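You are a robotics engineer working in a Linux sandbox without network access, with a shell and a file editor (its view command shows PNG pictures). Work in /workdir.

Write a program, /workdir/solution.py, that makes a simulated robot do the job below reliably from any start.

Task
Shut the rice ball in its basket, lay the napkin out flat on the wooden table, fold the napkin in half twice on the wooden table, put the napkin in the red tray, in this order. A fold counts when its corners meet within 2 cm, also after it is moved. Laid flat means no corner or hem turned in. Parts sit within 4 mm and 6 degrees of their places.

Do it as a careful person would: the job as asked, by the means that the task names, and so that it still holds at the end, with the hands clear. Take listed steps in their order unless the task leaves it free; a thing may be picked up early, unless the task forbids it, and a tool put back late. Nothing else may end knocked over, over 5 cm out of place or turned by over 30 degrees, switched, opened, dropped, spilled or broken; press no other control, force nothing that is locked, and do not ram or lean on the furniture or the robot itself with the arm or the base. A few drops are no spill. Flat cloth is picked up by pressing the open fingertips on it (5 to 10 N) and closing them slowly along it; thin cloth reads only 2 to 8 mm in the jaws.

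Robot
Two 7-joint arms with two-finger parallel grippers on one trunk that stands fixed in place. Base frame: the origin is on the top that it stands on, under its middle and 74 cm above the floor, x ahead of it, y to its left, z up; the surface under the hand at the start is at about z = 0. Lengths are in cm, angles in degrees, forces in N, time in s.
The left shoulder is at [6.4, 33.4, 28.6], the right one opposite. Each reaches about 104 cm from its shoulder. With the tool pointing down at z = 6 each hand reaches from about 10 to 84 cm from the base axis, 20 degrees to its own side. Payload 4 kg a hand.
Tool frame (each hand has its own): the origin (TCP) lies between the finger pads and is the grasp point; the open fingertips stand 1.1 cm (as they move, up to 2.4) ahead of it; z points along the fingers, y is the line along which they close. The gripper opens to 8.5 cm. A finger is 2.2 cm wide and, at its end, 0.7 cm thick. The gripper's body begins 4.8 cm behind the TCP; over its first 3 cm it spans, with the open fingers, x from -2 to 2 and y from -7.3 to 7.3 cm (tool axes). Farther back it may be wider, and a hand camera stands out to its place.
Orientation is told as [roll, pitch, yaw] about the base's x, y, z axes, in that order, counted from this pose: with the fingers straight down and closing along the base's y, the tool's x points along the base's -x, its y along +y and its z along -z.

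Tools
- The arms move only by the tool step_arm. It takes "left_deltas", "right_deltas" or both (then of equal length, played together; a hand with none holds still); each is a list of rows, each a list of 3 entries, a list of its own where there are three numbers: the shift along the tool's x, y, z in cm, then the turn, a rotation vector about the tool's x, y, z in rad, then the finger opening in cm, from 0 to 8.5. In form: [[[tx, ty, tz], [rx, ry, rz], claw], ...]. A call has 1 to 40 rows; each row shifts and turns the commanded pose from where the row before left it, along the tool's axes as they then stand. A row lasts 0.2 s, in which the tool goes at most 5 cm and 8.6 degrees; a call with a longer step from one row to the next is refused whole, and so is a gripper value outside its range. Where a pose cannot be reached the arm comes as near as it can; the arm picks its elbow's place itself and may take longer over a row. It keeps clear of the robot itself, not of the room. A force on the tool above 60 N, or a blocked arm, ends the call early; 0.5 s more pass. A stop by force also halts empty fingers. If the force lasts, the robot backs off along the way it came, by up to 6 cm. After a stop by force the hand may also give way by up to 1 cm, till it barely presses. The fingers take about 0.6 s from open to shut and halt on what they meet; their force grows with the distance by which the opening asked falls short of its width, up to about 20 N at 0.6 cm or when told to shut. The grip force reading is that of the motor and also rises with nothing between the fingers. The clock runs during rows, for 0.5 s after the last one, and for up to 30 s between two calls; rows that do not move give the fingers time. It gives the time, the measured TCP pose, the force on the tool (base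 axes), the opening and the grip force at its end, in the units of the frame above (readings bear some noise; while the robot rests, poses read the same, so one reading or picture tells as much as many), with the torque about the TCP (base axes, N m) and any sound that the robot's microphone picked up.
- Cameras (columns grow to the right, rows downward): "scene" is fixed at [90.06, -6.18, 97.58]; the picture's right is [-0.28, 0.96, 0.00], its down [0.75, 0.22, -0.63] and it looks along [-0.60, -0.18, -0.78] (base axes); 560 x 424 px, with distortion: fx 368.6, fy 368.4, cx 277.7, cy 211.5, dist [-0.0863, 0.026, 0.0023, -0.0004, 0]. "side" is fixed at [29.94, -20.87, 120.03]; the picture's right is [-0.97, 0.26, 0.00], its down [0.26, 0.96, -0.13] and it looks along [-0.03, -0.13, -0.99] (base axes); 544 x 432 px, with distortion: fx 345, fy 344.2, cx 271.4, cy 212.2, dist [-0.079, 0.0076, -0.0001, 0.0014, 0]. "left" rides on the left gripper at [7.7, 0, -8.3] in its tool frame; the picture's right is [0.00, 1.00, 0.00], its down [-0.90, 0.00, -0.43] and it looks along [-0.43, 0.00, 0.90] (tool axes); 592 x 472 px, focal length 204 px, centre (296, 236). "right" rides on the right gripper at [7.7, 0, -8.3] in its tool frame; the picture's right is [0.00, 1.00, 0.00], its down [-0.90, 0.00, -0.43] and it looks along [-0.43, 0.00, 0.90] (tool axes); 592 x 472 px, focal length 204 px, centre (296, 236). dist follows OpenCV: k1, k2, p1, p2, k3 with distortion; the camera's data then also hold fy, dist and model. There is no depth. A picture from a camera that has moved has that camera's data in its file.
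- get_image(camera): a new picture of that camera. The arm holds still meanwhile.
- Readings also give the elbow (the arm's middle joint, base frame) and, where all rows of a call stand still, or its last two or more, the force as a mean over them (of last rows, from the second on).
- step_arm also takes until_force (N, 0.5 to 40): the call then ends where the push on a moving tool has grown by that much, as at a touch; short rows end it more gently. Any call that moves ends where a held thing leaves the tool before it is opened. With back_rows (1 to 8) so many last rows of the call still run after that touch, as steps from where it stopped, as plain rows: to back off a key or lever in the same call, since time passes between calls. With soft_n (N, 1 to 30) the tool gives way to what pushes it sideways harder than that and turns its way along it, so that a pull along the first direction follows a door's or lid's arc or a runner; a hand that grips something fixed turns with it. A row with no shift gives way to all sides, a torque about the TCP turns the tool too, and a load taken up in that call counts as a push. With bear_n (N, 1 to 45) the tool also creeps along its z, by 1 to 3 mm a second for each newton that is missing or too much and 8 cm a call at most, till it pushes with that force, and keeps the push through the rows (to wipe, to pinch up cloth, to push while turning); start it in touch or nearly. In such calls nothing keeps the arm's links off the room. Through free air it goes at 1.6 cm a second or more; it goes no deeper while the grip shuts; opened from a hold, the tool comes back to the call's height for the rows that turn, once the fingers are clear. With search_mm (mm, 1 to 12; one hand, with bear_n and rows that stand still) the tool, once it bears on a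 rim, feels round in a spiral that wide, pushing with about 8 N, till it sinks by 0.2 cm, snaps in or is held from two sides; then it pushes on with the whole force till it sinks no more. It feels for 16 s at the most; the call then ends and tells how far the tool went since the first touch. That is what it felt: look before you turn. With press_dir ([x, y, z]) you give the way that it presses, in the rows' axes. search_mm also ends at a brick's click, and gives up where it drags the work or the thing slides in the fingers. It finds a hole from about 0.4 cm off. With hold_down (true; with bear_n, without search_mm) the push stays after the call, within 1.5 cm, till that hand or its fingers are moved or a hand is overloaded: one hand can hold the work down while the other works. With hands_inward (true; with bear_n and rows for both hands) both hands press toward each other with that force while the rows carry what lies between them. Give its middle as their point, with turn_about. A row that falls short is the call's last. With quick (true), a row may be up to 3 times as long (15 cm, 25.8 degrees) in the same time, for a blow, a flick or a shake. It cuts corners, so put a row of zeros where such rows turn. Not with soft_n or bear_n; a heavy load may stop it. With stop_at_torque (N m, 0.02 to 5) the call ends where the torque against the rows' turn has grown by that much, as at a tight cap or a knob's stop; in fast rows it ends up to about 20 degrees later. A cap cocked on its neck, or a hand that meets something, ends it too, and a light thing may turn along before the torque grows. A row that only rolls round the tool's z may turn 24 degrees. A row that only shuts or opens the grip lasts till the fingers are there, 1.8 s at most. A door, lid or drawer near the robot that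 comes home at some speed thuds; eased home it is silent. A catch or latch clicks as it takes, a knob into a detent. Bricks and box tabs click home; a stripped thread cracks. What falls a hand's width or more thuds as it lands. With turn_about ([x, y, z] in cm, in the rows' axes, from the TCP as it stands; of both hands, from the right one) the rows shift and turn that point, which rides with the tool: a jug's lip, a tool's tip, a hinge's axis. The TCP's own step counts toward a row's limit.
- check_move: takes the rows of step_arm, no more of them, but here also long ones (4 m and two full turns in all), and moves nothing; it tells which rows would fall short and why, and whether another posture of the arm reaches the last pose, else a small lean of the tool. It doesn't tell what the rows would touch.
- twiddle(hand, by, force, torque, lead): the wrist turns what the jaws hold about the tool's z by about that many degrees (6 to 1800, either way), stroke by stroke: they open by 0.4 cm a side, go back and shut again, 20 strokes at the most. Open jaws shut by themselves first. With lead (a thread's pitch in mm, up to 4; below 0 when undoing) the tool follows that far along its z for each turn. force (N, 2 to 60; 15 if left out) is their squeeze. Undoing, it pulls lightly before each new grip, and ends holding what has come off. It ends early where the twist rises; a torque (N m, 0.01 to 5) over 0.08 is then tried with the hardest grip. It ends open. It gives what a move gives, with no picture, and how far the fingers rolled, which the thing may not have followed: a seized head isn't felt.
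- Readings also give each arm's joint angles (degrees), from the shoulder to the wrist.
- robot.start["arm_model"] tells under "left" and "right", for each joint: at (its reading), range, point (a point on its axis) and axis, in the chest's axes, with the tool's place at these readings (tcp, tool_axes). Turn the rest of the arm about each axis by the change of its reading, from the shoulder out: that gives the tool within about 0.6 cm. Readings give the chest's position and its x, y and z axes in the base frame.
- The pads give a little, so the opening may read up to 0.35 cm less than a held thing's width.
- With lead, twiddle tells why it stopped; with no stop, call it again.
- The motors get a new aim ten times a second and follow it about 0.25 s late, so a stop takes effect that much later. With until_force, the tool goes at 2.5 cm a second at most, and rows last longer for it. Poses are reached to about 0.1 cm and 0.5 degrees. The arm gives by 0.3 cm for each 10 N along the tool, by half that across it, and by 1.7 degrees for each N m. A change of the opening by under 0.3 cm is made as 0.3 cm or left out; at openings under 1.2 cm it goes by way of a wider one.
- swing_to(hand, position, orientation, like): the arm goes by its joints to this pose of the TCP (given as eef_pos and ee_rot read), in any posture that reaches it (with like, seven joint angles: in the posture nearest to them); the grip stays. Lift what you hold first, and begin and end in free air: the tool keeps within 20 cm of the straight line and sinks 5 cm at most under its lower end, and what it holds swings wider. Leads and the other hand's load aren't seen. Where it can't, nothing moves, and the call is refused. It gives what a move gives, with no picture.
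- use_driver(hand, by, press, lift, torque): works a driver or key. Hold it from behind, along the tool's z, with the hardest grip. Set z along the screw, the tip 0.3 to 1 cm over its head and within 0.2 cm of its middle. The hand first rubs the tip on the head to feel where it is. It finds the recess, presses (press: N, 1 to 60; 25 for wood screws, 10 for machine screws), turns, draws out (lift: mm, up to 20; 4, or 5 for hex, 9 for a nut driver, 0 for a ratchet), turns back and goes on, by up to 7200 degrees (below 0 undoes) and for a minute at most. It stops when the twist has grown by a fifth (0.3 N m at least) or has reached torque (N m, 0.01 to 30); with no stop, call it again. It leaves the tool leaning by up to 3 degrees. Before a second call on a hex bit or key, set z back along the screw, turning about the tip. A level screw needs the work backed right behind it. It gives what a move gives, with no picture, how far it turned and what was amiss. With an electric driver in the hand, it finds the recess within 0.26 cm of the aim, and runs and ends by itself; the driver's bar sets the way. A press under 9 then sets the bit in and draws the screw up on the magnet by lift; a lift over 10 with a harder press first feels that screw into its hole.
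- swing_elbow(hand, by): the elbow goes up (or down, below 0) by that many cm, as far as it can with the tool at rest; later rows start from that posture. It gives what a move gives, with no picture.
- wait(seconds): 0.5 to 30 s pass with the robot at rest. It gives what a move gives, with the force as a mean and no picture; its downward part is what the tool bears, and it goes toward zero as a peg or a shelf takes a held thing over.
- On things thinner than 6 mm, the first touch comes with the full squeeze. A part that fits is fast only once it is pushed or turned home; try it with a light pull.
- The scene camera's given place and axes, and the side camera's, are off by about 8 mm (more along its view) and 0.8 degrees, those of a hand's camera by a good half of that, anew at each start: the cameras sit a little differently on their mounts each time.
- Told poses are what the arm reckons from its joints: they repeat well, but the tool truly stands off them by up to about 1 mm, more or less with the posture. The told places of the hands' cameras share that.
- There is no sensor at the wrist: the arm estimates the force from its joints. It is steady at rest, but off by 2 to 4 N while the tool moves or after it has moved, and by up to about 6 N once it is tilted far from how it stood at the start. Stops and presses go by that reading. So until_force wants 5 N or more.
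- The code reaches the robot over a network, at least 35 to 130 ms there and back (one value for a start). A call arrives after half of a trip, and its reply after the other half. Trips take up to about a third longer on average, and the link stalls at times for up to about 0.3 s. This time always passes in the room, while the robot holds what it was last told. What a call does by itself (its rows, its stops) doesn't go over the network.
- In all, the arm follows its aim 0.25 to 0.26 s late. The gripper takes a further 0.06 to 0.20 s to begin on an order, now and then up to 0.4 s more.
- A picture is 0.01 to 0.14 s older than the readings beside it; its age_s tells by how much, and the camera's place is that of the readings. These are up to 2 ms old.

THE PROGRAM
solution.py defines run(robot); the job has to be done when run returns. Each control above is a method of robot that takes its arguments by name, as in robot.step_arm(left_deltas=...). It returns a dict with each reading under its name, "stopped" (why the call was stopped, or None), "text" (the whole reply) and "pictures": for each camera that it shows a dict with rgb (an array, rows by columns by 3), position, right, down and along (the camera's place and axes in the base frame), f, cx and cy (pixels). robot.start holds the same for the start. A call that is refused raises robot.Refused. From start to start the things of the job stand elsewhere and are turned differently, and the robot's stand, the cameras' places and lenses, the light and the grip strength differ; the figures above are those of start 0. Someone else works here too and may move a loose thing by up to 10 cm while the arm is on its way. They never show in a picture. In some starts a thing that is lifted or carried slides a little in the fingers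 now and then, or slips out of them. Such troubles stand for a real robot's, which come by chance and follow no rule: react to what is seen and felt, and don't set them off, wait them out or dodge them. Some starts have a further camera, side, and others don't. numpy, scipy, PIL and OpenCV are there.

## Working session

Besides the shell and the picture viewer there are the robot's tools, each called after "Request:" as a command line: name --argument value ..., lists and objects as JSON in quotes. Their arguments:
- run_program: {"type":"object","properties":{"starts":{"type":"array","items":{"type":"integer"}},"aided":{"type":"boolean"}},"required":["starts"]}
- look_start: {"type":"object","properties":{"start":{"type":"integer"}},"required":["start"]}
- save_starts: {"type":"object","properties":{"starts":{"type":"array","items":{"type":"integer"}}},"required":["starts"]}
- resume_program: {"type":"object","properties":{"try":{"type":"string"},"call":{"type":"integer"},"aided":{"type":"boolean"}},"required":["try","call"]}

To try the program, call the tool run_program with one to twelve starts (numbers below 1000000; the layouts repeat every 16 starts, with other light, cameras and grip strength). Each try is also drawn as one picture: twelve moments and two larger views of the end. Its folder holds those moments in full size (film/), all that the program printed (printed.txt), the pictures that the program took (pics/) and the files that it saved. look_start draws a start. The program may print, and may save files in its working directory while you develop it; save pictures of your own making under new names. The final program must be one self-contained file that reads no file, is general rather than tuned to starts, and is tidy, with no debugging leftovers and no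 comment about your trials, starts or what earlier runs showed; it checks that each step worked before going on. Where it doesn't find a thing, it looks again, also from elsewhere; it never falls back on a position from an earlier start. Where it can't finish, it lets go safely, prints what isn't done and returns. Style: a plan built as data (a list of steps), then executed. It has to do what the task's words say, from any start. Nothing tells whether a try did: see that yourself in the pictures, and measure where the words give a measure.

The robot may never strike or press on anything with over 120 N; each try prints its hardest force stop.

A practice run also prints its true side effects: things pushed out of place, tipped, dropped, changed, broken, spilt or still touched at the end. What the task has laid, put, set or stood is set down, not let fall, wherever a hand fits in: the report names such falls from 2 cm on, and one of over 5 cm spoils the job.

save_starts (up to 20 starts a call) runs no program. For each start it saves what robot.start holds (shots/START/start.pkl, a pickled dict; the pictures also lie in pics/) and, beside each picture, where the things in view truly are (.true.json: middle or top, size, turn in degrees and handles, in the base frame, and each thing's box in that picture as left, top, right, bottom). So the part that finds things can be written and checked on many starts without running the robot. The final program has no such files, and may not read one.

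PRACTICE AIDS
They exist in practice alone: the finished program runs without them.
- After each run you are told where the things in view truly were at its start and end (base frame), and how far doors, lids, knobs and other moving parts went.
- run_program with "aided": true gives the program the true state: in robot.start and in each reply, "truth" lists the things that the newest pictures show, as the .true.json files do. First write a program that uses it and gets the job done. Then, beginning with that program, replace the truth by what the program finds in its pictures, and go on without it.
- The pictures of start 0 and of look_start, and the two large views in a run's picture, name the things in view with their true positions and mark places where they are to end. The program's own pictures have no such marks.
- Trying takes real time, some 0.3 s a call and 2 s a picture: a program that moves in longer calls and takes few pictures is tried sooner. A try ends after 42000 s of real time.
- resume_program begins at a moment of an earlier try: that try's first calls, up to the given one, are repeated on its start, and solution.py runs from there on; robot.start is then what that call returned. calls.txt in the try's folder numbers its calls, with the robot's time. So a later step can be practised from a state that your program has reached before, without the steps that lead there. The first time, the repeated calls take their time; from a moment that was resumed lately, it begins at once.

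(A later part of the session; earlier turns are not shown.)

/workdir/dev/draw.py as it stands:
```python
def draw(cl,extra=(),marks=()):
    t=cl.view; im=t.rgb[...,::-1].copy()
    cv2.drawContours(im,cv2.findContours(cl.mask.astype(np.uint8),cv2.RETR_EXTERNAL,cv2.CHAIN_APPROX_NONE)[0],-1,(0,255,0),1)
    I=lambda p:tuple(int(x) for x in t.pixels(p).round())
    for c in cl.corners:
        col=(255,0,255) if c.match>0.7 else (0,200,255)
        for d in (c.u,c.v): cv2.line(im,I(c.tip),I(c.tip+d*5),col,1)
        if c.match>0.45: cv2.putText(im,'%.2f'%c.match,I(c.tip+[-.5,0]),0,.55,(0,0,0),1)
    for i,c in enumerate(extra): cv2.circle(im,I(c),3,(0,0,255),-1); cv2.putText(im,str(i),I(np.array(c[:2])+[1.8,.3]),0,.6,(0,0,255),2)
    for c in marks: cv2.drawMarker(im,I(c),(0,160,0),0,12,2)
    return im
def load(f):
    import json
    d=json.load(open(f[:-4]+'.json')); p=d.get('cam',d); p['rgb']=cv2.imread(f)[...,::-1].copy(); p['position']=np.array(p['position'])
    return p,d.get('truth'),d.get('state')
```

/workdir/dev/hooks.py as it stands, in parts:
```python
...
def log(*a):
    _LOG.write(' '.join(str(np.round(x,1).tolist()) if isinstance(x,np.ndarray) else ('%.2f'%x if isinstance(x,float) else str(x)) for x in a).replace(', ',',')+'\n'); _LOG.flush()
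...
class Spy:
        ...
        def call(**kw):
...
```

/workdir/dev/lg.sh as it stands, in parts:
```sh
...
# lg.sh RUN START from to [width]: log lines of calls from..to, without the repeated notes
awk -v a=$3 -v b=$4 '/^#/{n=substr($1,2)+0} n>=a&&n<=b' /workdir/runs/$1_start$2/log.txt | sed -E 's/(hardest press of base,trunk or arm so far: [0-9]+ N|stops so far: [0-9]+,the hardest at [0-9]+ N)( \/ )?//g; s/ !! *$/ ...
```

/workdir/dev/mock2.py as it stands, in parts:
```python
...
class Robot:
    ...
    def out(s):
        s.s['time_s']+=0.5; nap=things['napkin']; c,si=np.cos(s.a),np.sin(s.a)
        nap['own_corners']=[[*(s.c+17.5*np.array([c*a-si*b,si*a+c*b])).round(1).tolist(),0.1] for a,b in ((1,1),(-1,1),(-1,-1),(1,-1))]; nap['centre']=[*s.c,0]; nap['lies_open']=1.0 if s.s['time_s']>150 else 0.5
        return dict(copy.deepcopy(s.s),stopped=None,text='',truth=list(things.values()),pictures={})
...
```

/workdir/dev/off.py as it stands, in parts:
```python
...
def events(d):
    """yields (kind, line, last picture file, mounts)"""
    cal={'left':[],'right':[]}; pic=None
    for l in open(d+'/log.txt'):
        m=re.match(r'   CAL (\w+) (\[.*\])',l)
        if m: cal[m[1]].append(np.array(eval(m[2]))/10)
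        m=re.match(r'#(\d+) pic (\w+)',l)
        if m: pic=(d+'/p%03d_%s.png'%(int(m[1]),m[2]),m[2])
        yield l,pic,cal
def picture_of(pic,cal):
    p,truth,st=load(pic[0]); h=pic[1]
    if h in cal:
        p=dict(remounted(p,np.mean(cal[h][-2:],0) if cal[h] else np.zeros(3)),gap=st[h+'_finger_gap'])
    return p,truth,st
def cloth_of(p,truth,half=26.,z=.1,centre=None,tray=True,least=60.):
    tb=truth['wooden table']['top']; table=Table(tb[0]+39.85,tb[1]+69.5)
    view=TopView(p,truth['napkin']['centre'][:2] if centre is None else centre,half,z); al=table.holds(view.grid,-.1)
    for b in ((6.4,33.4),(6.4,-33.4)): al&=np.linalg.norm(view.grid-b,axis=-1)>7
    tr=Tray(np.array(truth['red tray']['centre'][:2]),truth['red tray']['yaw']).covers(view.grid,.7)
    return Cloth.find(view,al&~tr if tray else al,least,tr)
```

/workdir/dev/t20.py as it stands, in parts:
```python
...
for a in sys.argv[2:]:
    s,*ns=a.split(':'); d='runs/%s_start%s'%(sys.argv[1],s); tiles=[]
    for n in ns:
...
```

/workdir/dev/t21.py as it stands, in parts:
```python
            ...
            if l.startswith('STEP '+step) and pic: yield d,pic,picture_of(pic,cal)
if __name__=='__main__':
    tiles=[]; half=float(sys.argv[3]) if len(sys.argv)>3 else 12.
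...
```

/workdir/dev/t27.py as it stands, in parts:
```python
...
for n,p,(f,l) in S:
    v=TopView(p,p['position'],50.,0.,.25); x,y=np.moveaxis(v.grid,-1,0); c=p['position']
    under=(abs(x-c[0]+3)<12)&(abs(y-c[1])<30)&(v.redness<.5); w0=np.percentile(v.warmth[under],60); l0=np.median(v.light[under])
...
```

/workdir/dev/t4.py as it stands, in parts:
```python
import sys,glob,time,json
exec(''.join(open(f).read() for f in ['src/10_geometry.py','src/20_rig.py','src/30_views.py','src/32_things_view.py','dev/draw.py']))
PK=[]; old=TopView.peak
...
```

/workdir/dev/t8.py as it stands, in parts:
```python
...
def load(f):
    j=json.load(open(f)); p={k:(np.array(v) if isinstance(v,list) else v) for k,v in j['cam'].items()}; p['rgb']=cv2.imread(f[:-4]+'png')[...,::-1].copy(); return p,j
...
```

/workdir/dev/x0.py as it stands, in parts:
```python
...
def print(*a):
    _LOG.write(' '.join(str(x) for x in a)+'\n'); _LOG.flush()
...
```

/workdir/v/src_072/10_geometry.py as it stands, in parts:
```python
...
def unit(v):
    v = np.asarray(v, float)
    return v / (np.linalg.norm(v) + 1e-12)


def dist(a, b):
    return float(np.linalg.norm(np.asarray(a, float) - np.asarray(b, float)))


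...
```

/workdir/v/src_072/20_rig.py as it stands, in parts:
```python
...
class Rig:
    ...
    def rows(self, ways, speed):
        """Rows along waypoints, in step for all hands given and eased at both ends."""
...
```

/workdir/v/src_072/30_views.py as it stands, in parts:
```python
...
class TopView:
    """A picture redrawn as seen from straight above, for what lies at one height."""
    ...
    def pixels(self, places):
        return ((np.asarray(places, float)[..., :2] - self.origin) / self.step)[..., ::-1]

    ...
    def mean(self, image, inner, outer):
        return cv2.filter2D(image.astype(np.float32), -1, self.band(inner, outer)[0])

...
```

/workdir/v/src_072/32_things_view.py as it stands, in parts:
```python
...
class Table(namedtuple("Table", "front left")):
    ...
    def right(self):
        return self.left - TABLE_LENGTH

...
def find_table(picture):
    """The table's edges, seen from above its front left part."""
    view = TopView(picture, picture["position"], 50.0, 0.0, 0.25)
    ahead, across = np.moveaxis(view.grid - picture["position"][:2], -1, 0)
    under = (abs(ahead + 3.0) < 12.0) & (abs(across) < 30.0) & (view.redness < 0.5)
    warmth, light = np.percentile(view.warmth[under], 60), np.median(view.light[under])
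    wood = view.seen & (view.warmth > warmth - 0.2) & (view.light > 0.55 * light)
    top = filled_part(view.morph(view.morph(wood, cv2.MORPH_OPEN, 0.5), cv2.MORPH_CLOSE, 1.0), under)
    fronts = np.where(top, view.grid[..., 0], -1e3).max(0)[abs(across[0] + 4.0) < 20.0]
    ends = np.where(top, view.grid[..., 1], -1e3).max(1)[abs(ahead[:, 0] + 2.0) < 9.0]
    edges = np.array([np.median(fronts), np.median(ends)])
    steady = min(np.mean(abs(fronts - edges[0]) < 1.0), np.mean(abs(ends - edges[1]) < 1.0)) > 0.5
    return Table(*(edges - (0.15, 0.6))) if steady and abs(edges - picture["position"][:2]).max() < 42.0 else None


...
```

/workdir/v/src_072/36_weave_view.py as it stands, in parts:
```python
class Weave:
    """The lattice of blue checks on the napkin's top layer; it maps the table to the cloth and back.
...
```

```bash
cd /workdir && python3 - <<'EOF'
def sub(f,a,b):
    s=open(f).read(); assert s.count(a)==1,(f,a,s.count(a)); open(f,'w').write(s.replace(a,b))
f='src/32_things_view.py'
sub(f,'''    """The table's edges, seen from above its front left part."""''','''    """The table's edges, seen from above its front left part: the floor is darker than the wood, the wall paler."""''')
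sub(f,'''    wood = view.seen & (view.warmth > warmth - 0.2) & (view.light > 0.55 * light)
''','''    midway = abs(across + 4.0) < 20.0
    wood = view.seen & np.where(midway, view.light > 0.72 * light, (view.warmth > warmth - 0.2) & (view.light > 0.55 * light))
''')
sub(f,".max(0)[abs(across[0] + 4.0) < 20.0]",".max(0)[midway[0]]")
EOF
cat > dev/t28.py <<'EOF'
exec(open('/workdir/dev/off.py').read())
import pickle
E=[]
for n,p,t in pickle.load(open('v/tables.pkl','rb')):
    r=find_table(p)
    if r is None: print(n,None); continue
    E.append(np.array(r)-t)
    if abs(E[-1]).max()>0.9: print(n,E[-1])
print(np.mean(E,0),np.std(E,0),np.min(E,0),np.max(E,0))
EOF
python3 dev/t28.py; for s in 177 181; do echo $s; grep -E "FLAT|SHORT|^STEP lay" runs/072_start$s/log.txt | sed -E 's/^ +//; s/FLAT\? area//; s/STEP lay_out False t=[0-9]+ call/@/; s/ off .*//; s/marks //; s/spread //' | tr '\n' '|' | cut -c1-1900; echo; done
```

```text
071/161 [0.21187 0.93889]
[-0.14485872  0.25004649] [0.26441096 0.27170321] [-0.89258 -0.33139] [0.39865 0.93889]
177
 0.398 2 False 0.43|@ 105| 0.479 33 False 0.46|@ 143| 0.823 68 False 0.80|@ 181|SHORT [2.4,1.9,0.2,0.6] 1.08| 0.973 97 False 0.96|SHORT [2.4,1.9,0.2,0.6] 1.08|SHORT [0.4,2.0,0.3,0.4] 0.57| 1.007 99 False 0.97|SHORT [0.4,2.0,0.3,0.4] 0.57|SHORT [0.4,2.0,0.2,0.4] 0.56| 1.008 99 False 0.99|SHORT [0.4,2.0,0.2,0.4] 0.56|@ 215|SHORT [1.9,0.2,1.0,2.4] 1.01| 0.957 95 False 0.93|SHORT [0.6,2.0,0.2,1.6] 0.86| 1.003 97 False 0.97|SHORT [0.6,2.0,0.2,1.6] 0.86|SHORT [0.2,1.2,0.5,2.0] 0.55| 1.010 98 False 0.98|SHORT [0.2,1.2,0.5,2.0] 0.55|@ 244|SHORT [0.3,2.0,0.2,1.2] 1.66| 0.947 92 False 0.91|SHORT [1.4,0.3,2.0,0.1] 1.74| 0.985 94 False 0.95|SHORT [1.4,0.3,2.0,0.1] 1.74|SHORT [2.0,0.1,1.2,0.4] 1.19| 1.006 97 False 0.98|SHORT [2.0,0.1,1.2,0.4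] 1.19|@ 281|SHORT [1.1,0.2,2.0,0.3] 1.20| 0.978 95 False 0.95|SHORT [1.1,0.2,2.0,0.3] 1.20|SHORT [1.4,0.3,2.1,0.2] 1.25| 1.004 95 False 0.97|SHORT [1.4,0.3,2.1,0.2] 1.25|SHORT [1.2,0.3,2.1,0.2] 0.60| 1.012 97 False 0.98|SHORT [1.2,0.3,2.1,0.2] 0.60|@ 312|SHORT [0.3,1.2,0.3,2.0] 1.14| 0.965 94 False 0.94|SHORT [0.3,1.2,0.3,2.0] 1.14|SHORT [1.5,0.3,2.1,0.1] 1.22| 0.999 95 False 0.97|SHORT [1.5,0.3,2.1,0.1] 1.22|SHORT [0.4,2.0,0.1,1.2] 0.55| 1.009 97 False 0.98|SHORT [0.4,2.0,0.1,1.2] 0.55|@ 344|SHORT [1.2,0.3,2.0,0.2] 1.19| 0.978 94 False 0.95|SHORT [1.2,0.3,2.0,0.2] 1.19|SHORT [1.4,0.3,2.1,0.1] 1.30| 1.004 95 False 0.97|SHORT [1.4,0.3,2.1,0.1] 1.30|SHORT [1.0,0.3,2.0,0.0] 0.57| 1.010 97 False 0.98|SHORT [1.0,0.3,2.0,0.0] 0.57|@ 373|SHORT [1.2,0.3,2.0,0.3] 1.09| 0.971 95 False 0.94|SHORT [1.2,0.3,2.0,0.3] 1.09|SHORT [1.4,0.3,2.1,0.0] 1.22| 1.003 96 False 0.97|SHORT [1.4,0.3,2.1,0.0] 1.22|SHORT [2.1,0.1,1.2,0.3] 0.62| 1.009 97 False 0.98|SHORT [2.1,0.1,1.2,0.3] 0.62|@ 405|SHORT [0.2,2.0,0.3,1.1] 1.16| 0.991 96 False 0.96|SHORT [0.2,2.0,0.3,1.1] 1.16|SHORT [1.3,0.3,2.0,0.1] 1.34| 1.008 96 False 0.97|SHORT [1.3,0.3,2.0,0.1] 1.34|SHORT [1.1,0.4,2.0,

181
 0.606 58 False 0.59|@ 104| 0.791 78 False 0.77|@ 119| 0.302 16 False 0.30|@ 149| 0.702 54 False 0.68|@ 187| 0.854 88 False 0.84|@ 210| 0.858 83 False 0.84|@ 225| 0.883 89 False 0.87|@ 243| 0.891 87 False 0.87|@ 260|SHORT [1.0,0.5,1.4,2.4] 1.52| 0.975 97 False 0.94|SHORT [1.0,0.5,1.4,2.4] 1.52|SHORT [1.4,0.5,0.4,0.6] 0.69| 1.002 98 False 0.97|SHORT [1.4,0.5,0.4,0.6] 0.69|SHORT [1.4,0.1,0.7,0.6] 0.52| 1.004 98 False 0.97|SHORT [1.4,0.1,0.7,0.6] 0.52|@ 291|SHORT [0.9,1.2,0.2,0.9] 1.12| 0.985 97 False 0.96|SHORT [0.9,1.2,0.2,0.9] 1.12|SHORT [0.2,1.2,0.3,0.9] 0.96| 1.007 99 False 0.97|SHORT [0.2,1.2,0.3,0.9] 0.96|SHORT [0.3,1.2,0.2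,0.8] 0.77| 1.011 99 False 0.99|SHORT [0.3,1.2,0.2,0.8] 0.77|@ 328|SHORT [1.4,0.3,1.3,2.4] 1.36| 0.979 97 False 0.96|SHORT [1.4,0.3,1.3,2.4] 1.36|SHORT [1.5,0.3,1.3,0.6] 1.14| 1.003 99 False 0.98|SHORT [1.5,0.3,1.3,0.6] 1.14|SHORT [1.3,0.2,1.2,0.6] 0.90| 1.004 99 False 0.97|SHORT [1.3,0.2,1.2,0.6] 0.90|@ 362|SHORT [0.6,0.2,1.3,2.4] 1.22| 0.981 99 False 0.96|SHORT [0.6,0.2,1.3,2.4] 1.22|SHORT [1.3,0.6,0.6,0.2] 0.47| 1.009 100 False 0.97|SHORT [1.3,0.6,0.6,0.2] 0.47|SHORT [0.5,0.3,1.2,0.6] 0.50| 1.004 100 False 0.97|SHORT [0.5,0.3,1.2,0.6] 0.50|@ 391|SHORT [1.2,1.2,0.4,1.0] 1.09| 0.989 97 False 0.96|SHORT [1.2,1.2,0.4,1.0] 1.09|SHORT [0.2,1.2,0.6,0.8] 0.39| 1.009 100 False 0.97|SHORT [0.2,1.2,0.6,0.8] 0.39|SHORT [0.1,1.2,0.4,0.7] 0.34| 1.009 100 False 1.00|SHORT [0.1,1.2,0.4,0.7] 0.34|@ 423|SHORT [1.2,0.4,1.0,1.6] 1.02| 0.984 96 False 0.96|SHORT [1.2,0.4,1.0,1.6] 1.02|SHORT [0.5,1.3,0.4,1.6] 0.98| 0.996 97 False 0.97|SHORT [0.5,1.3,0.4,1.6] 0.98|SHORT [0.4,1.2,0.4,1.2] 0.93| 1.006 98 False 0.97|SHORT [0.4,1.2,0.4,1.2] 0.93|@ 452|
```

```bash
cd /workdir && cat > dev/t29.py <<'EOF'
"""t29.py RUN START call...: zooms of the four true corners in the picture of that call"""
exec(open('/workdir/dev/off.py').read())
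def zooms(run,start,calls,half=3.6,px=170):
    d='runs/%s_start%s'%(run,start); rows=[]
    for l,pic,cal in events(d):
        m=re.match(r'#(\d+) pic',l)
        if m and m[1] in calls:
            p,T,st=picture_of(pic,cal); oc=np.array(T['napkin']['own_corners']); c=np.array(T['napkin']['centre'][:2]); tiles=[]
            for i in range(4):
                v=TopView(p,oc[i,:2]+unit(c-oc[i,:2])*1.0,half,.1,half*2/px); im=cv2.resize(v.rgb[...,::-1],(px,px))
                ray=oc[i]-p['position']; w=p['position']+ray*(0.1-p['position'][2])/ray[2]; cv2.circle(im,tuple(int(x) for x in v.pixels(w)),2,(0,0,255),-1)
                cv2.putText(im,'%s@%s c%d z%.1f'%(start,m[1],i,oc[i,2]),(2,12),0,.42,(0,0,0),1); tiles.append(im)
            rows.append(np.hstack(tiles))
    return rows
if __name__=='__main__':
    cols=[np.vstack(zooms(sys.argv[1],a.split(':')[0],a.split(':')[1].split(','))) for a in sys.argv[2:]]
    h=max(c.shape[0] for c in cols); cv2.imwrite('v/a.png',np.hstack([np.pad(c,((0,h-c.shape[0]),(0,6),(0,0))) for c in cols]))
EOF
python3 dev/t29.py 072 177:215,244,344,526 181:291,328,391,423
```

```text
(no output)
```

View /workdir/v/a.png

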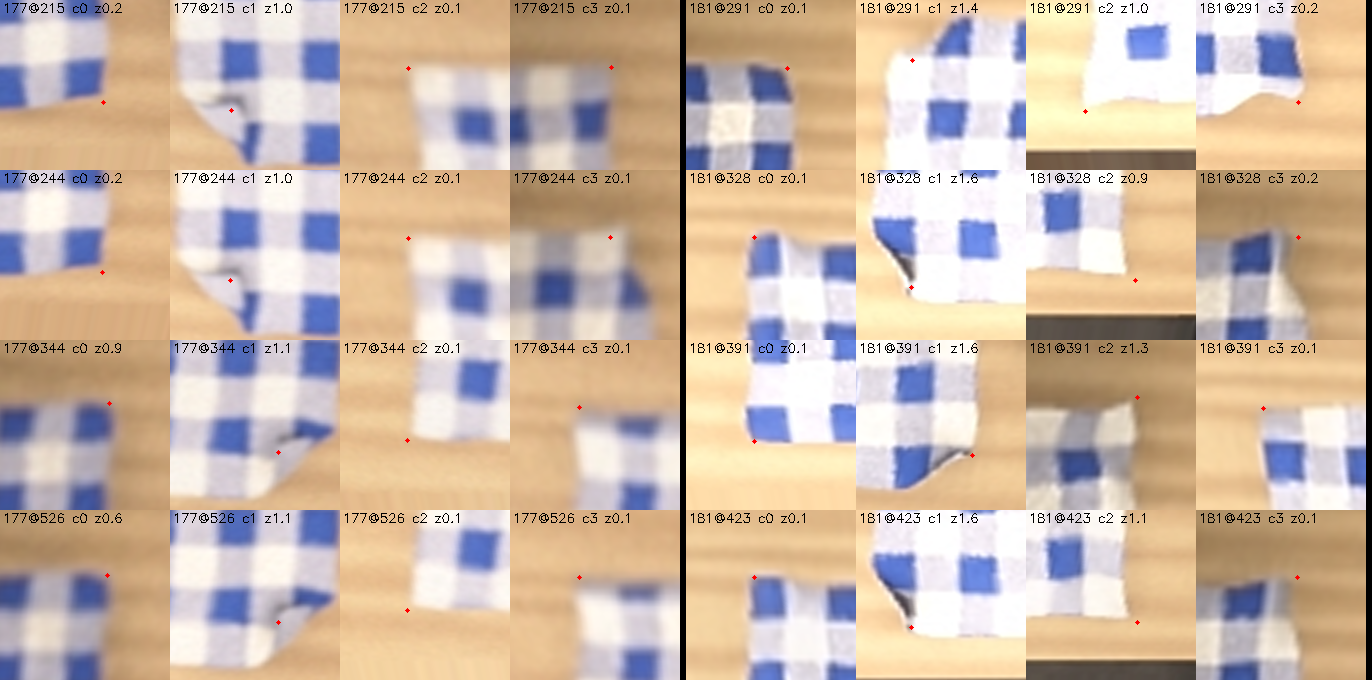

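```bash
cd /workdir && for s in 177 181; do echo $s; awk '/^#/{n=substr($1,2)+0} n<=262 && /NAP (pinched|laid|hung|hang)|   (Q|A|D|CORNER|PINCH|TIGHT) |^STEP lay/{print n, $0}' runs/072_start$s/log.txt | sed -E 's/ +/ /g; s/ top.*//; s/bias.*//' | grep -v "NAP h" | cut -c1-125 | head -42; done
```

```text
177
75 Q [13.4,-64.1] blue 0
81 PINCH [0.21] 
81 NAP pinched [[21.5,-67.8,0.1],[28.6,-72.0,2.2],[21.6,-83.9,0.1],[7.0,-62.5,0.1]] 0.36
85 A -0.00 (1,1) way 1
87 CORNER left [35.6,-6.9] [-0.3,0.3]
92 PINCH [0.23] 
92 NAP pinched [[33.5,-19.9,1.2],[34.4,-10.9,1.2],[34.0,-13.4,0.8],[32.5,-33.9,7.1]] 0.35
94 TIGHT to 40.57 most 42.00 stopped in row 16 (right hand) [0.23,0.21]
95 NAP laid [[49.4,-3.3,1.9],[50.5,11.4,2.3],[41.5,2.4,0.2],[49.3,-20.7,1.0]] 0.39
99 D []
105 STEP lay_out False t=169 call 105
105 Q [40.6,4.9] blue 0
111 PINCH [0.23] 
111 NAP pinched [[48.4,2.3,1.1],[50.1,12.4,0.5],[39.6,6.0,1.5],[49.1,-15.0,0.5]] 0.41
115 A 0.65 (0,0) way 1
117 CORNER left [43.4,-12.6] [2.2,3.2]
122 PINCH [0.21] 
122 NAP pinched [[24.9,-12.4,0.1],[32.3,-36.1,0.1],[30.9,-38.0,14.3],[35.2,-19.5,2.3]] 0.25
124 TIGHT to 34.30 most 42.00 stopped in row 11 (right hand) [0.21,0.23]
125 NAP laid [[28.5,3.0,0.1],[41.9,-21.5,0.2],[49.5,-24.4,2.8],[50.1,2.0,3.1]] 0.44
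129 D [(0.29,(1,1))]
131 CORNER right [38.9,-21.6] [-0.1,0.5]
136 PINCH [0.23] 
136 NAP pinched [[28.5,3.0,0.1],[41.8,-18.9,1.5],[54.1,-24.6,0.1],[50.5,2.2,2.3]] 0.46
138 TIGHT to 33.16 most 33.20 None [0.16,0.23]
139 NAP laid [[20.4,-5.7,0.1],[20.0,-22.8,1.6],[47.9,-8.8,1.4],[23.4,3.4,3.5]] 0.43
143 STEP lay_out False t=251 call 143
143 Q [39.8,-12.1] blue 0
149 PINCH [0.21] 
149 NAP pinched [[20.4,-5.7,0.1],[22.2,-23.4,0.3],[46.1,-11.2,1.4],[23.5,3.1,3.1]] 0.44
153 A -0.08 (0,0) way 1
155 CORNER left [46.5,-2.7] [-1.3,2.4]
160 PINCH [0.16] 
160 NAP pinched [[45.6,-4.4,1.0],[31.4,-21.0,0.2],[28.1,-37.0,7.7],[35.8,-13.9,0.1]] 0.29
162 TIGHT to 41.89 most 42.00 None [0.16,0.21]
163 NAP laid [[50.9,14.9,2.6],[36.4,-12.2,0.2],[49.3,-33.7,2.5],[30.9,-6.9,0.1]] 0.50
167 D [(0.2,(0,1))]
169 CORNER right [30.0,-5.9] [-2.0,-0.8]
174 PINCH [0.21] 
174 NAP pinched [[50.9,14.9,2.6],[37.0,-10.5,0.7],[48.2,-34.3,0.1],[31.0,-4.6,1.6]] 0.49
176 TIGHT to 29.75 most 33.20 stopped in row 8 (left hand): [0.16,0.21]
177 NAP laid [[18.2,7.8,1.5],[47.5,-3.3,0.3],[51.6,-27.1,0.1],[18.4,-22.5,2.2]] 0.75
181
73 Q [14.1,-70.8] blue 1
79 PINCH [0.96] 
79 NAP pinched [[23.5,-72.8,0.1],[30.3,-80.8,1.0],[21.9,-85.2,0.1],[7.0,-68.2,0.1]] 0.33
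83 A 0.84 (1,0) way -1
86 CORNER left [37.3,-4.2] [-0.8,-0.2]
91 PINCH [0.85] 
91 NAP pinched [[32.1,-26.5,0.1],[37.2,-7.1,0.7],[37.6,-11.4,0.5],[28.7,-36.9,6.4]] 0.35
93 TIGHT to 41.91 most 42.00 None [0.85,0.85]
94 NAP laid [[34.8,-15.0,0.1],[20.6,14.2,2.0],[41.6,-6.7,0.1],[22.1,-31.3,0.1]] 0.56
98 D []
104 STEP lay_out False t=163 call 104
106 CORNER left [18.4,14.1] [-1.0,2.5]
107 CORNER right [43.4,-6.3] None
112 PINCH [0.16,0.2] 
112 NAP pinched [[34.6,-15.0,0.1],[19.8,13.0,0.5],[41.9,-5.1,1.2],[25.0,-30.9,0.1]] 0.53
114 TIGHT to 28.57 most 33.20 stopped in row 6 (left hand): [0.16,0.2]
115 NAP laid [[22.0,6.1,0.5],[52.7,7.6,0.0],[52.6,-22.1,1.1],[26.3,-21.8,0.3]] 0.72
119 STEP lay_out False t=191 call 119
119 Q [21.3,-4.5] blue 1
125 PINCH [0.2] 
125 NAP pinched [[21.5,5.9,0.9],[52.8,7.3,0.1],[52.5,-23.5,0.1],[25.3,-20.6,0.1]] 0.77
129 A 0.93 (0,0) way 1
131 CORNER left [30.7,-6.4] [-1.1,1.9]
136 PINCH [0.16] 
136 NAP pinched [[28.9,-34.8,2.5],[34.9,-9.5,1.2],[31.2,-8.8,1.5],[33.1,-27.3,0.4]] 0.27
138 TIGHT to 41.83 most 42.00 None [0.16,0.2]
139 NAP laid [[42.9,-22.5,1.2],[46.7,-1.3,0.6],[50.7,14.7,2.6],[48.1,-11.2,0.1]] 0.27
143 D []
149 STEP lay_out False t=249 call 149
149 Q [48.5,7.7] blue 0
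155 PINCH [0.29] 
155 NAP pinched [[42.5,-19.6,0.8],[47.6,0.9,0.2],[48.9,14.9,1.1],[48.5,-7.0,0.1]] 0.29
159 A 0.26 (1,0) way 1
161 CORNER left [39.8,-13.3] [3.9,-4.9]
166 PINCH [0.33] 
166 NAP pinched [[33.3,-18.8,0.1],[26.8,-27.9,1.3],[27.8,-36.4,7.8],[34.5,-35.2,0.2]] 0.19
168 TIGHT to 38.16 most 42.00 stopped in row 20 (right hand) [0.2,0.29]
169 NAP laid [[52.5,9.6,0.1],[40.3,-14.2,0.5],[44.4,-23.5,1.2],[42.4,-11.2,0.1]] 0.25
173 D [(0.5,(0,1))]
175 CORNER right [38.0,-11.7] [-1.3,0.3]
180 PINCH [0.2] 
180 NAP pinched [[52.5,9.8,0.1],[39.9,-10.2,1.2],[44.8,-23.6,1.1],[41.9,-10.3,0.1]] 0.25
```

```bash
cd /workdir && for s in 174 175 176 178 179 180 182 183; do echo "== $s"; grep -E "ST (strip|slid|free|shoved|tray)|GOAL|SQUARE|^STEP (check|turn|square|put_in)|SIDES" runs/072_start$s/log.txt | awk '/STEP (check|turn|square|put).*False/{print prev2; print prev} /ST free|GOAL|False/{print} {prev2=prev; prev=$0}' | sed -E 's/^ +//; s/ o0.*//; s/ t=.*call/ @/' | cut -c1-110; done
```

```text
== 174
GOAL [0.9,2.3] [2.1,3.5]
ST free 2.4/2.4 (-0.5 -0.2|0.6) (1.7 -1.2|0.8) (0.2 0.4|1.6) (-0.2 0.2|0.8)
ST free 3.0/3.0 (-0.1 0.6|0.7) (-0.9 -2.3|0.9) (0.5 -0.2|1.2) (0.1 0.2|1.0)
== 175
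GOAL [1.3,2.3] [2.2,3.6]
ST free 1.4/1.4 (-0.2 0.1|0.2) (0.2 -0.1|0.4) (-0.9 -0.8|0.1) (0.1 0.2|0.1)
ST free 0.8/0.8 (0.0 0.1|0.5) (0.0 -0.1|0.6) (-0.0 0.3|0.7) (-0.1 -0.5|0.5)
== 176
GOAL [0.9,2.5] [1.7,3.3]
ST free 0.9/0.8 (0.2 0.1|0.6) (0.1 0.2|0.5) (-0.2 -0.0|0.4) (-0.1 -0.6|0.2)
ST free 0.5/0.4 (0.2 -0.2|0.9) (0.1 -0.1|0.9) (-0.1 0.0|0.8) (-0.1 0.0|0.7)
== 178
GOAL [1.8,2.7] [3.0,3.9]
ST free 1.0/0.8 (-0.3 -0.2|0.1) (0.5 -0.2|0.7) (0.1 0.3|0.2) (-0.0 0.1|0.2)
SIDES [17.4,17.5] [17.4,17.1] fill 1.052
SQUARE 22
STEP turn_square False @ 249
GOAL [0.7,2.3] [1.9,3.7]
ST free 2.5/2.0 (-0.8 -0.0|0.2) (0.8 -1.3|1.7) (0.1 0.1|0.5) (-0.1 0.4|0.7)
ST free 2.0/1.7 (-0.1 0.8|1.0) (-1.1 -0.6|2.0) (0.1 -0.1|1.1) (0.4 0.1|1.3)
== 179
GOAL [0.8,2.3] [1.0,2.4]
ST free 0.9/0.8 (0.5 0.2|0.1) (-0.2 0.1|0.1) (-0.2 -0.1|0.5) (0.1 -0.2|0.1)
ST free 1.2/1.2 (-0.0 -0.6|0.5) (0.0 0.3|0.5) (0.0 0.1|0.7) (-1.0 -0.1|0.6)
== 180
GOAL [1.7,2.9] [1.3,2.9]
ST free 3.1/2.4 (-0.4 0.4|0.2) (0.4 0.6|0.2) (1.4 -0.7|2.0) (-1.1 -0.4|0.1)
SIDES [16.8,17.3] [17.8,18.0] fill 1.050
SQUARE 20
STEP check_folds False @ 175
== 182
GOAL [1.0,2.5] [1.7,3.1]
ST free 1.4/0.9 (0.3 0.2|0.5) (-0.2 0.2|0.6) (0.2 -0.2|1.3) (-0.5 -0.2|0.1)
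SIDES [16.8,17.2] [17.5,17.9] fill 1.055
SQUARE 20
STEP check_folds False @ 170
GOAL [0.1,2.7] [0.6,3.8]
ST free 4.5/4.5 (2.0 0.3|0.1) (2.0 0.6|0.3) (-2.0 -0.3|0.1) (-2.2 -0.9|0.5)
ST shoved 5.3/4.8 (-1.3 -2.4|-2.5) (0.0 -2.0|-2.4) (0.3 2.1|-0.7) (0.0 2.0|0.1)
SIDES [14.3,14.3] [17.7,19.2] fill 1.084
STEP square_to_edge False @ 292
GOAL [1.2,2.7] [1.8,3.2]
ST free 0.8/0.4 (-0.2 0.0|0.1) (0.0 0.4|0.1) (0.1 0.0|0.4) (-0.1 0.0|0.8)
ST free 1.1/0.5 (0.1 0.2|0.5) (0.3 0.0|0.5) (-0.2 0.0|1.0) (-0.1 -0.2|1.5)
== 183
GOAL [1.9,2.7] [2.9,3.9]
ST free 1.0/1.0 (-0.5 -0.3|0.1) (-0.2 0.0|0.3) (0.2 0.3|0.4) (0.4 0.0|0.5)
SIDES [17.4,17.7] [17.7,17.5] fill 1.037
SQUARE 22
STEP turn_square False @ 192
GOAL [1.8,2.7] [2.5,3.8]
ST free 1.7/1.2 (0.3 -0.0|1.1) (-0.4 0.1|0.1) (-0.7 -0.5|0.1) (0.3 0.1|1.3)
ST free 1.6/1.4 (-0.1 -0.3|1.4) (0.1 0.3|0.5) (-0.5 0.6|0.5) (0.2 -0.6|1.3)
```

```bash
cd /workdir && cat > dev/t30.py <<'EOF'
"""t30.py RUN start:call,.. : squares with lattice marks"""
exec(open('/workdir/dev/off.py').read())
tiles=[]
for a in sys.argv[2:]:
    start,calls=a.split(':'); d='runs/%s_start%s'%(sys.argv[1],start)
    for l,pic,cal in events(d):
        m=re.match(r'#(\d+) pic',l)
        if m and m[1] in calls.split(','):
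            p,T,st=picture_of(pic,cal); oc=np.array(T['napkin']['own_corners']); c=np.array(T['napkin']['centre'][:2]); v=TopView(p,c,12,.3,24/340); im=v.rgb[...,::-1].copy()
            cl=cloth_of(p,T,22.,.3); w=Weave(cl)
            for q in w.places: cv2.circle(im,tuple(int(x) for x in v.pixels(q)),3,(0,255,0),-1)
            for i in range(4):
                ray=oc[i]-p['position']; q=p['position']+ray*(0.3-p['position'][2])/ray[2]; cv2.circle(im,tuple(int(x) for x in v.pixels(q)),2,(0,0,255),-1)
            cv2.putText(im,'%s@%s %.1f n%d'%(start,m[1],max(dist(a,b) for a in oc for b in oc),len(w.marks)),(5,15),0,.55,(0,0,0),2); tiles.append(im)
while len(tiles)%4: tiles.append(0*tiles[0])
cv2.imwrite('v/a.png',np.vstack([np.hstack(tiles[i:i+4]) for i in range(0,len(tiles),4)]))
EOF
python3 dev/t30.py 072 174:277 178:249,350 180:175 182:170,273 183:192,183
```

```text
(no output)
```

View /workdir/v/a.png

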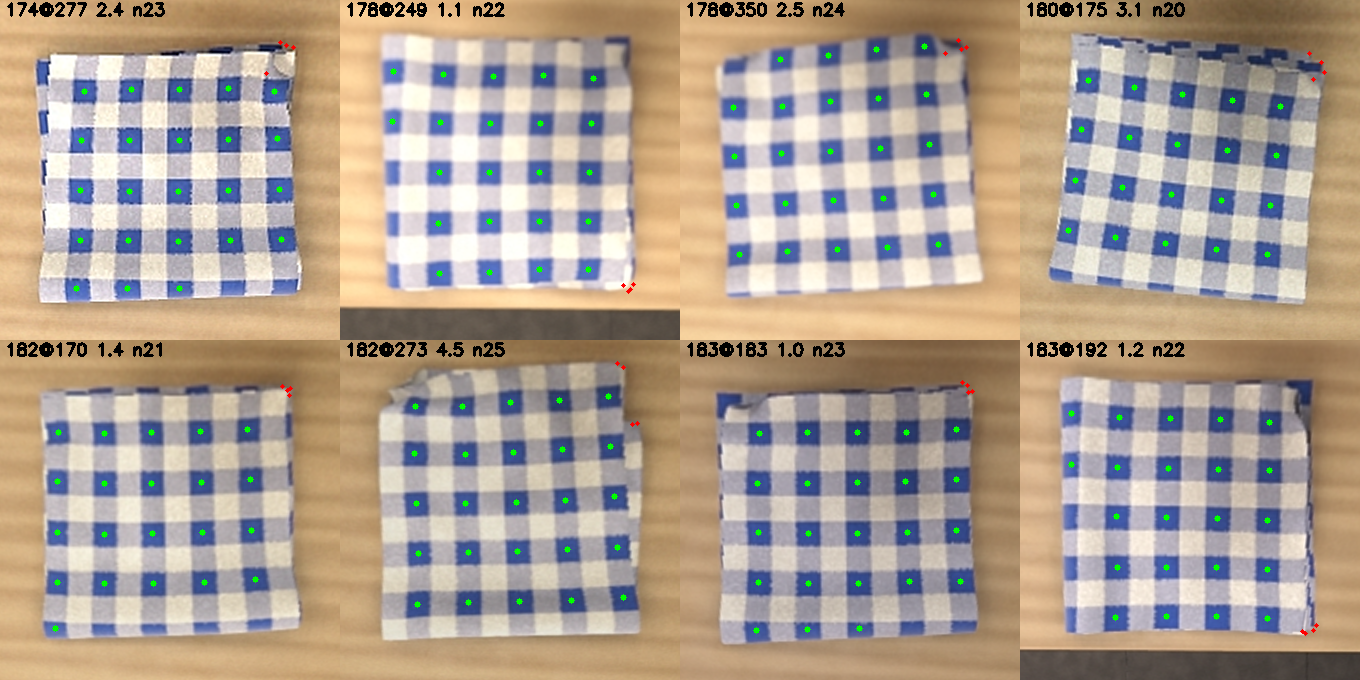

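```bash
cd /workdir && cat > dev/t31.py <<'EOF'
"""bent corners when flat, by the layer that they become, and where they end"""
exec(open('/workdir/dev/off.py').read())
for run in sys.argv[1:]:
  for d in sorted(glob.glob('runs/%s_start*'%run)):
    flat=None; last=None; short=''
    for l in open(d+'/log.txt'):
        m=re.match(r'   NAP v\d+ (\[\[.*\]\])',l)
        if m: last=np.array(eval(m[1]))
        if 'SHORT' in l: short=l.split()[1]
        if l.startswith('STEP lay_out True'): flat=last; sh=short; strip=None
        if l.startswith('STEP fold_once True'): strip=last
        if l.startswith('STEP check_folds') and flat is not None:
            fin=last; right=np.argsort(flat[:,1])[:2]; left=np.argsort(flat[:,1])[2:]
            order=[right[np.argmin(flat[right,0])],left[np.argmin(flat[left,0])],left[np.argmax(flat[left,0])],right[np.argmax(flat[right,0])]]
            med=np.median(fin[:,:2],0)
            print(d[-3:],' '.join('c%d z%.1f'%(i,flat[i,2]) for i in order),'| strip',' '.join('(%4.1f %4.1f z%.1f)'%(*(strip[a,:2]-strip[b,:2]),strip[b,2]) for a,b in ((order[0],order[1]),(order[3],order[2]))),'| end',' '.join('%.1f/z%.1f'%(dist(fin[i,:2],med),fin[i,2]) for i in order),'= %.1f'%max(dist(a,b) for a in fin for b in fin)); flat=None
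EOF
python3 dev/t31.py 069 071 072
```

```text
144 c3 z0.1 c0 z1.2 c1 z1.1 c2 z0.5 | strip (35.5 -0.3 z0.1) (35.4  0.3 z1.4) | end 0.9/z0.5 0.9/z0.1 0.3/z0.1 1.4/z0.3 = 2.2
145 c3 z0.7 c0 z0.7 c1 z1.5 c2 z0.1 | strip (35.7  0.0 z0.1) (35.4  0.8 z1.8) | end 1.2/z0.3 0.8/z0.1 0.9/z0.5 0.8/z0.3 = 2.1
146 c0 z0.7 c1 z0.1 c2 z0.1 c3 z0.1 | strip ( 0.3 -0.4 z0.1) ( 0.4 -0.2 z0.1) | end 0.7/z0.1 0.6/z0.2 0.4/z0.2 1.1/z0.1 = 1.7
147 c3 z0.2 c0 z0.4 c1 z0.1 c2 z1.2 | strip (35.4 -0.5 z0.1) (35.1  0.1 z0.1) | end 0.9/z0.9 0.5/z0.1 0.3/z0.1 0.4/z0.2 = 1.4
148 c2 z1.0 c3 z0.1 c0 z0.4 c1 z0.7 | strip (-0.5 -0.3 z0.1) ( 0.0  0.0 z0.6) | end 0.1/z0.1 0.5/z0.1 0.1/z0.1 0.6/z0.9 = 1.3
149 c0 z1.7 c1 z0.1 c2 z0.1 c3 z0.1 | strip (-0.1 -0.5 z0.1) ( 0.0 -0.5 z0.1) | end 0.7/z0.1 0.5/z0.1 0.5/z0.6 0.4/z1.1 = 1.4
150 c2 z0.5 c3 z0.1 c0 z0.4 c1 z0.7 | strip (-0.1 -0.3 z0.1) ( 0.1 -0.3 z0.6) | end 0.9/z0.1 1.3/z0.1 0.9/z0.1 1.1/z0.8 = 2.4
151 c1 z0.1 c0 z0.7 c3 z0.1 c2 z0.1 | strip (35.5  0.3 z0.1) (35.2  1.4 z0.2) | end 1.4/z1.0 1.0/z0.1 1.5/z0.1 1.0/z1.2 = 3.0
152 c3 z0.1 c0 z0.1 c1 z0.3 c2 z0.1 | strip (33.4 -1.5 z0.1) (35.2  0.6 z0.6) | end 1.5/z0.5 1.0/z0.2 0.7/z0.6 1.0/z0.2 = 2.5
153 c3 z0.1 c2 z0.6 c1 z0.1 c0 z0.9 | strip (35.5 -2.1 z0.1) (35.0 -0.5 z0.1) | end 15.9/z1.4 0.4/z0.1 0.4/z0.1 1.2/z0.1 = 17.0
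155 c3 z0.2 c0 z1.1 c1 z1.7 c2 z1.5 | strip (35.3 -1.4 z0.1) (35.2  0.9 z0.8) | end 4.1/z0.9 0.9/z0.1 0.5/z0.2 0.4/z0.2 = 4.6
160 c3 z0.1 c2 z0.6 c1 z0.1 c0 z0.1 | strip ( 0.2 -0.5 z2.1) ( 0.4 -0.1 z0.2) | end 0.5/z0.1 0.1/z0.4 0.2/z0.8 0.1/z0.8 = 0.9
161 c0 z0.7 c3 z1.4 c2 z1.2 c1 z0.1 | strip (-0.7  0.0 z1.7) ( 1.2  0.5 z1.6) | end 0.5/z0.1 0.1/z1.0 1.5/z0.3 0.1/z1.0 = 1.9
162 c3 z0.1 c0 z2.0 c1 z0.1 c2 z0.3 | strip (-0.7 -0.2 z1.9) ( 0.1 -0.3 z0.1) | end 0.5/z0.6 0.9/z1.0 0.5/z0.6 1.0/z0.7 = 1.9
163 c2 z1.1 c1 z0.1 c0 z0.1 c3 z0.1 | strip (-0.2 -0.5 z0.1) (-0.1 -0.2 z0.1) | end 0.2/z0.1 0.7/z0.1 0.2/z0.9 0.5/z0.9 = 1.4
164 c0 z1.4 c1 z0.1 c2 z0.3 c3 z0.1 | strip ( 0.1 -0.5 z0.1) (-1.4 -1.5 z0.5) | end 0.1/z0.1 0.6/z0.1 0.1/z0.4 1.9/z0.5 = 2.5
165 c3 z0.1 c0 z0.8 c1 z0.4 c2 z0.1 | strip (-0.5 -0.1 z1.0) (-0.3  0.0 z0.9) | end 0.2/z0.1 0.4/z0.2 0.2/z0.2 0.7/z0.6 = 1.2
166 c2 z2.0 c1 z0.1 c0 z0.1 c3 z0.1 | strip ( 0.6 -0.4 z0.1) ( 0.8 -0.2 z0.1) | end 0.2/z0.1 0.5/z0.1 0.5/z0.3 0.3/z0.4 = 0.9
167 c2 z1.8 c1 z0.1 c0 z0.3 c3 z1.8 | strip (-0.9 -0.4 z0.3) (-0.9 -0.6 z0.2) | end 0.9/z0.1 0.4/z0.2 0.9/z0.9 16.3/z1.0 = 17.0
168 c3 z0.1 c2 z0.1 c1 z0.1 c0 z1.1 | strip (-0.3 -0.6 z0.2) ( 0.1 -0.3 z0.1) | end 0.6/z0.1 0.7/z0.2 0.5/z1.0 0.4/z1.0 = 1.5
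169 c3 z0.1 c2 z0.7 c1 z0.1 c0 z0.6 | strip (-0.2 -0.4 z0.8) (-0.5 -0.2 z0.1) | end 0.5/z0.1 0.7/z0.4 0.9/z0.5 0.9/z1.3 = 1.8
170 c0 z1.8 c1 z0.8 c2 z0.1 c3 z0.1 | strip ( 0.3 -0.3 z0.7) ( 0.1 -0.4 z0.1) | end 0.3/z0.1 0.2/z0.5 0.4/z0.5 0.3/z0.4 = 0.7
171 c3 z0.3 c0 z1.1 c1 z0.1 c2 z0.1 | strip (-0.6 -0.3 z1.2) (-0.1 -0.6 z0.6) | end 0.1/z0.1 0.7/z0.2 0.1/z0.2 0.6/z0.2 = 1.4
174 c0 z0.1 c3 z1.2 c2 z0.1 c1 z0.1 | strip (-0.6 -0.6 z1.1) (-1.8 -1.8 z0.3) | end 0.5/z0.6 0.3/z0.8 0.4/z1.6 2.1/z0.8 = 2.4
175 c3 z0.1 c0 z0.1 c1 z0.8 c2 z0.1 | strip ( 0.5  0.3 z0.5) ( 1.3 -0.4 z0.8) | end 0.2/z0.1 0.2/z0.2 0.3/z0.4 1.2/z0.1 = 1.4
176 c3 z0.1 c2 z0.6 c1 z0.1 c0 z0.1 | strip ( 0.4 -0.8 z2.2) ( 0.1 -0.2 z0.5) | end 0.7/z0.2 0.2/z0.4 0.2/z0.5 0.2/z0.6 = 0.9
178 c0 z0.1 c3 z0.1 c2 z1.5 c1 z0.1 | strip (-0.5 -0.3 z0.3) ( 0.0 -0.8 z1.3) | end 0.4/z0.1 0.2/z0.2 0.4/z0.2 0.5/z0.7 = 1.0
178 c2 z0.1 c3 z1.6 c0 z0.9 c1 z0.8 | strip ( 0.2  0.2 z2.1) ( 0.4  0.1 z0.8) | end 0.1/z0.5 0.4/z0.7 0.8/z0.2 1.5/z1.7 = 2.5
179 c3 z0.2 c0 z0.2 c1 z1.7 c2 z0.1 | strip (-0.5 -0.6 z0.2) (-0.4  1.3 z1.9) | end 0.3/z0.1 0.6/z0.1 0.2/z0.1 0.2/z0.5 = 0.9
180 c3 z0.4 c0 z0.8 c1 z0.1 c2 z1.8 | strip (-0.7 -0.3 z0.9) (-0.7 -0.4 z0.5) | end 1.1/z0.1 0.5/z0.2 0.7/z0.2 1.5/z2.0 = 3.1
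182 c3 z0.4 c0 z1.2 c1 z0.1 c2 z0.8 | strip (-1.4 -0.1 z1.4) (-0.1 -0.2 z0.3) | end 0.5/z0.1 0.4/z0.5 0.3/z0.6 0.3/z1.3 = 1.4
182 c0 z2.0 c1 z0.4 c2 z0.6 c3 z0.1 | strip ( 0.1  0.1 z1.1) ( 0.3 -0.2 z0.7) | end 2.0/z0.1 2.1/z0.3 2.0/z0.1 2.4/z0.5 = 4.5
182 c0 z1.9 c1 z1.1 c2 z0.2 c3 z0.1 | strip (-0.2 -0.1 z1.4) (-0.3 -1.3 z1.4) | end 0.2/z0.1 0.4/z0.1 0.1/z0.4 0.1/z0.8 = 0.8
183 c0 z1.8 c1 z0.1 c2 z0.1 c3 z0.1 | strip ( 0.1  0.0 z0.3) ( 0.0 -0.3 z0.1) | end 0.6/z0.1 0.2/z0.3 0.4/z0.4 0.4/z0.5 = 1.0
183 c2 z1.3 c1 z0.1 c0 z0.1 c3 z0.1 | strip (-0.7 -0.8 z0.4) ( 0.2 -0.1 z0.1) | end 0.9/z0.1 0.4/z0.1 0.4/z1.1 0.4/z1.3 = 1.7
```

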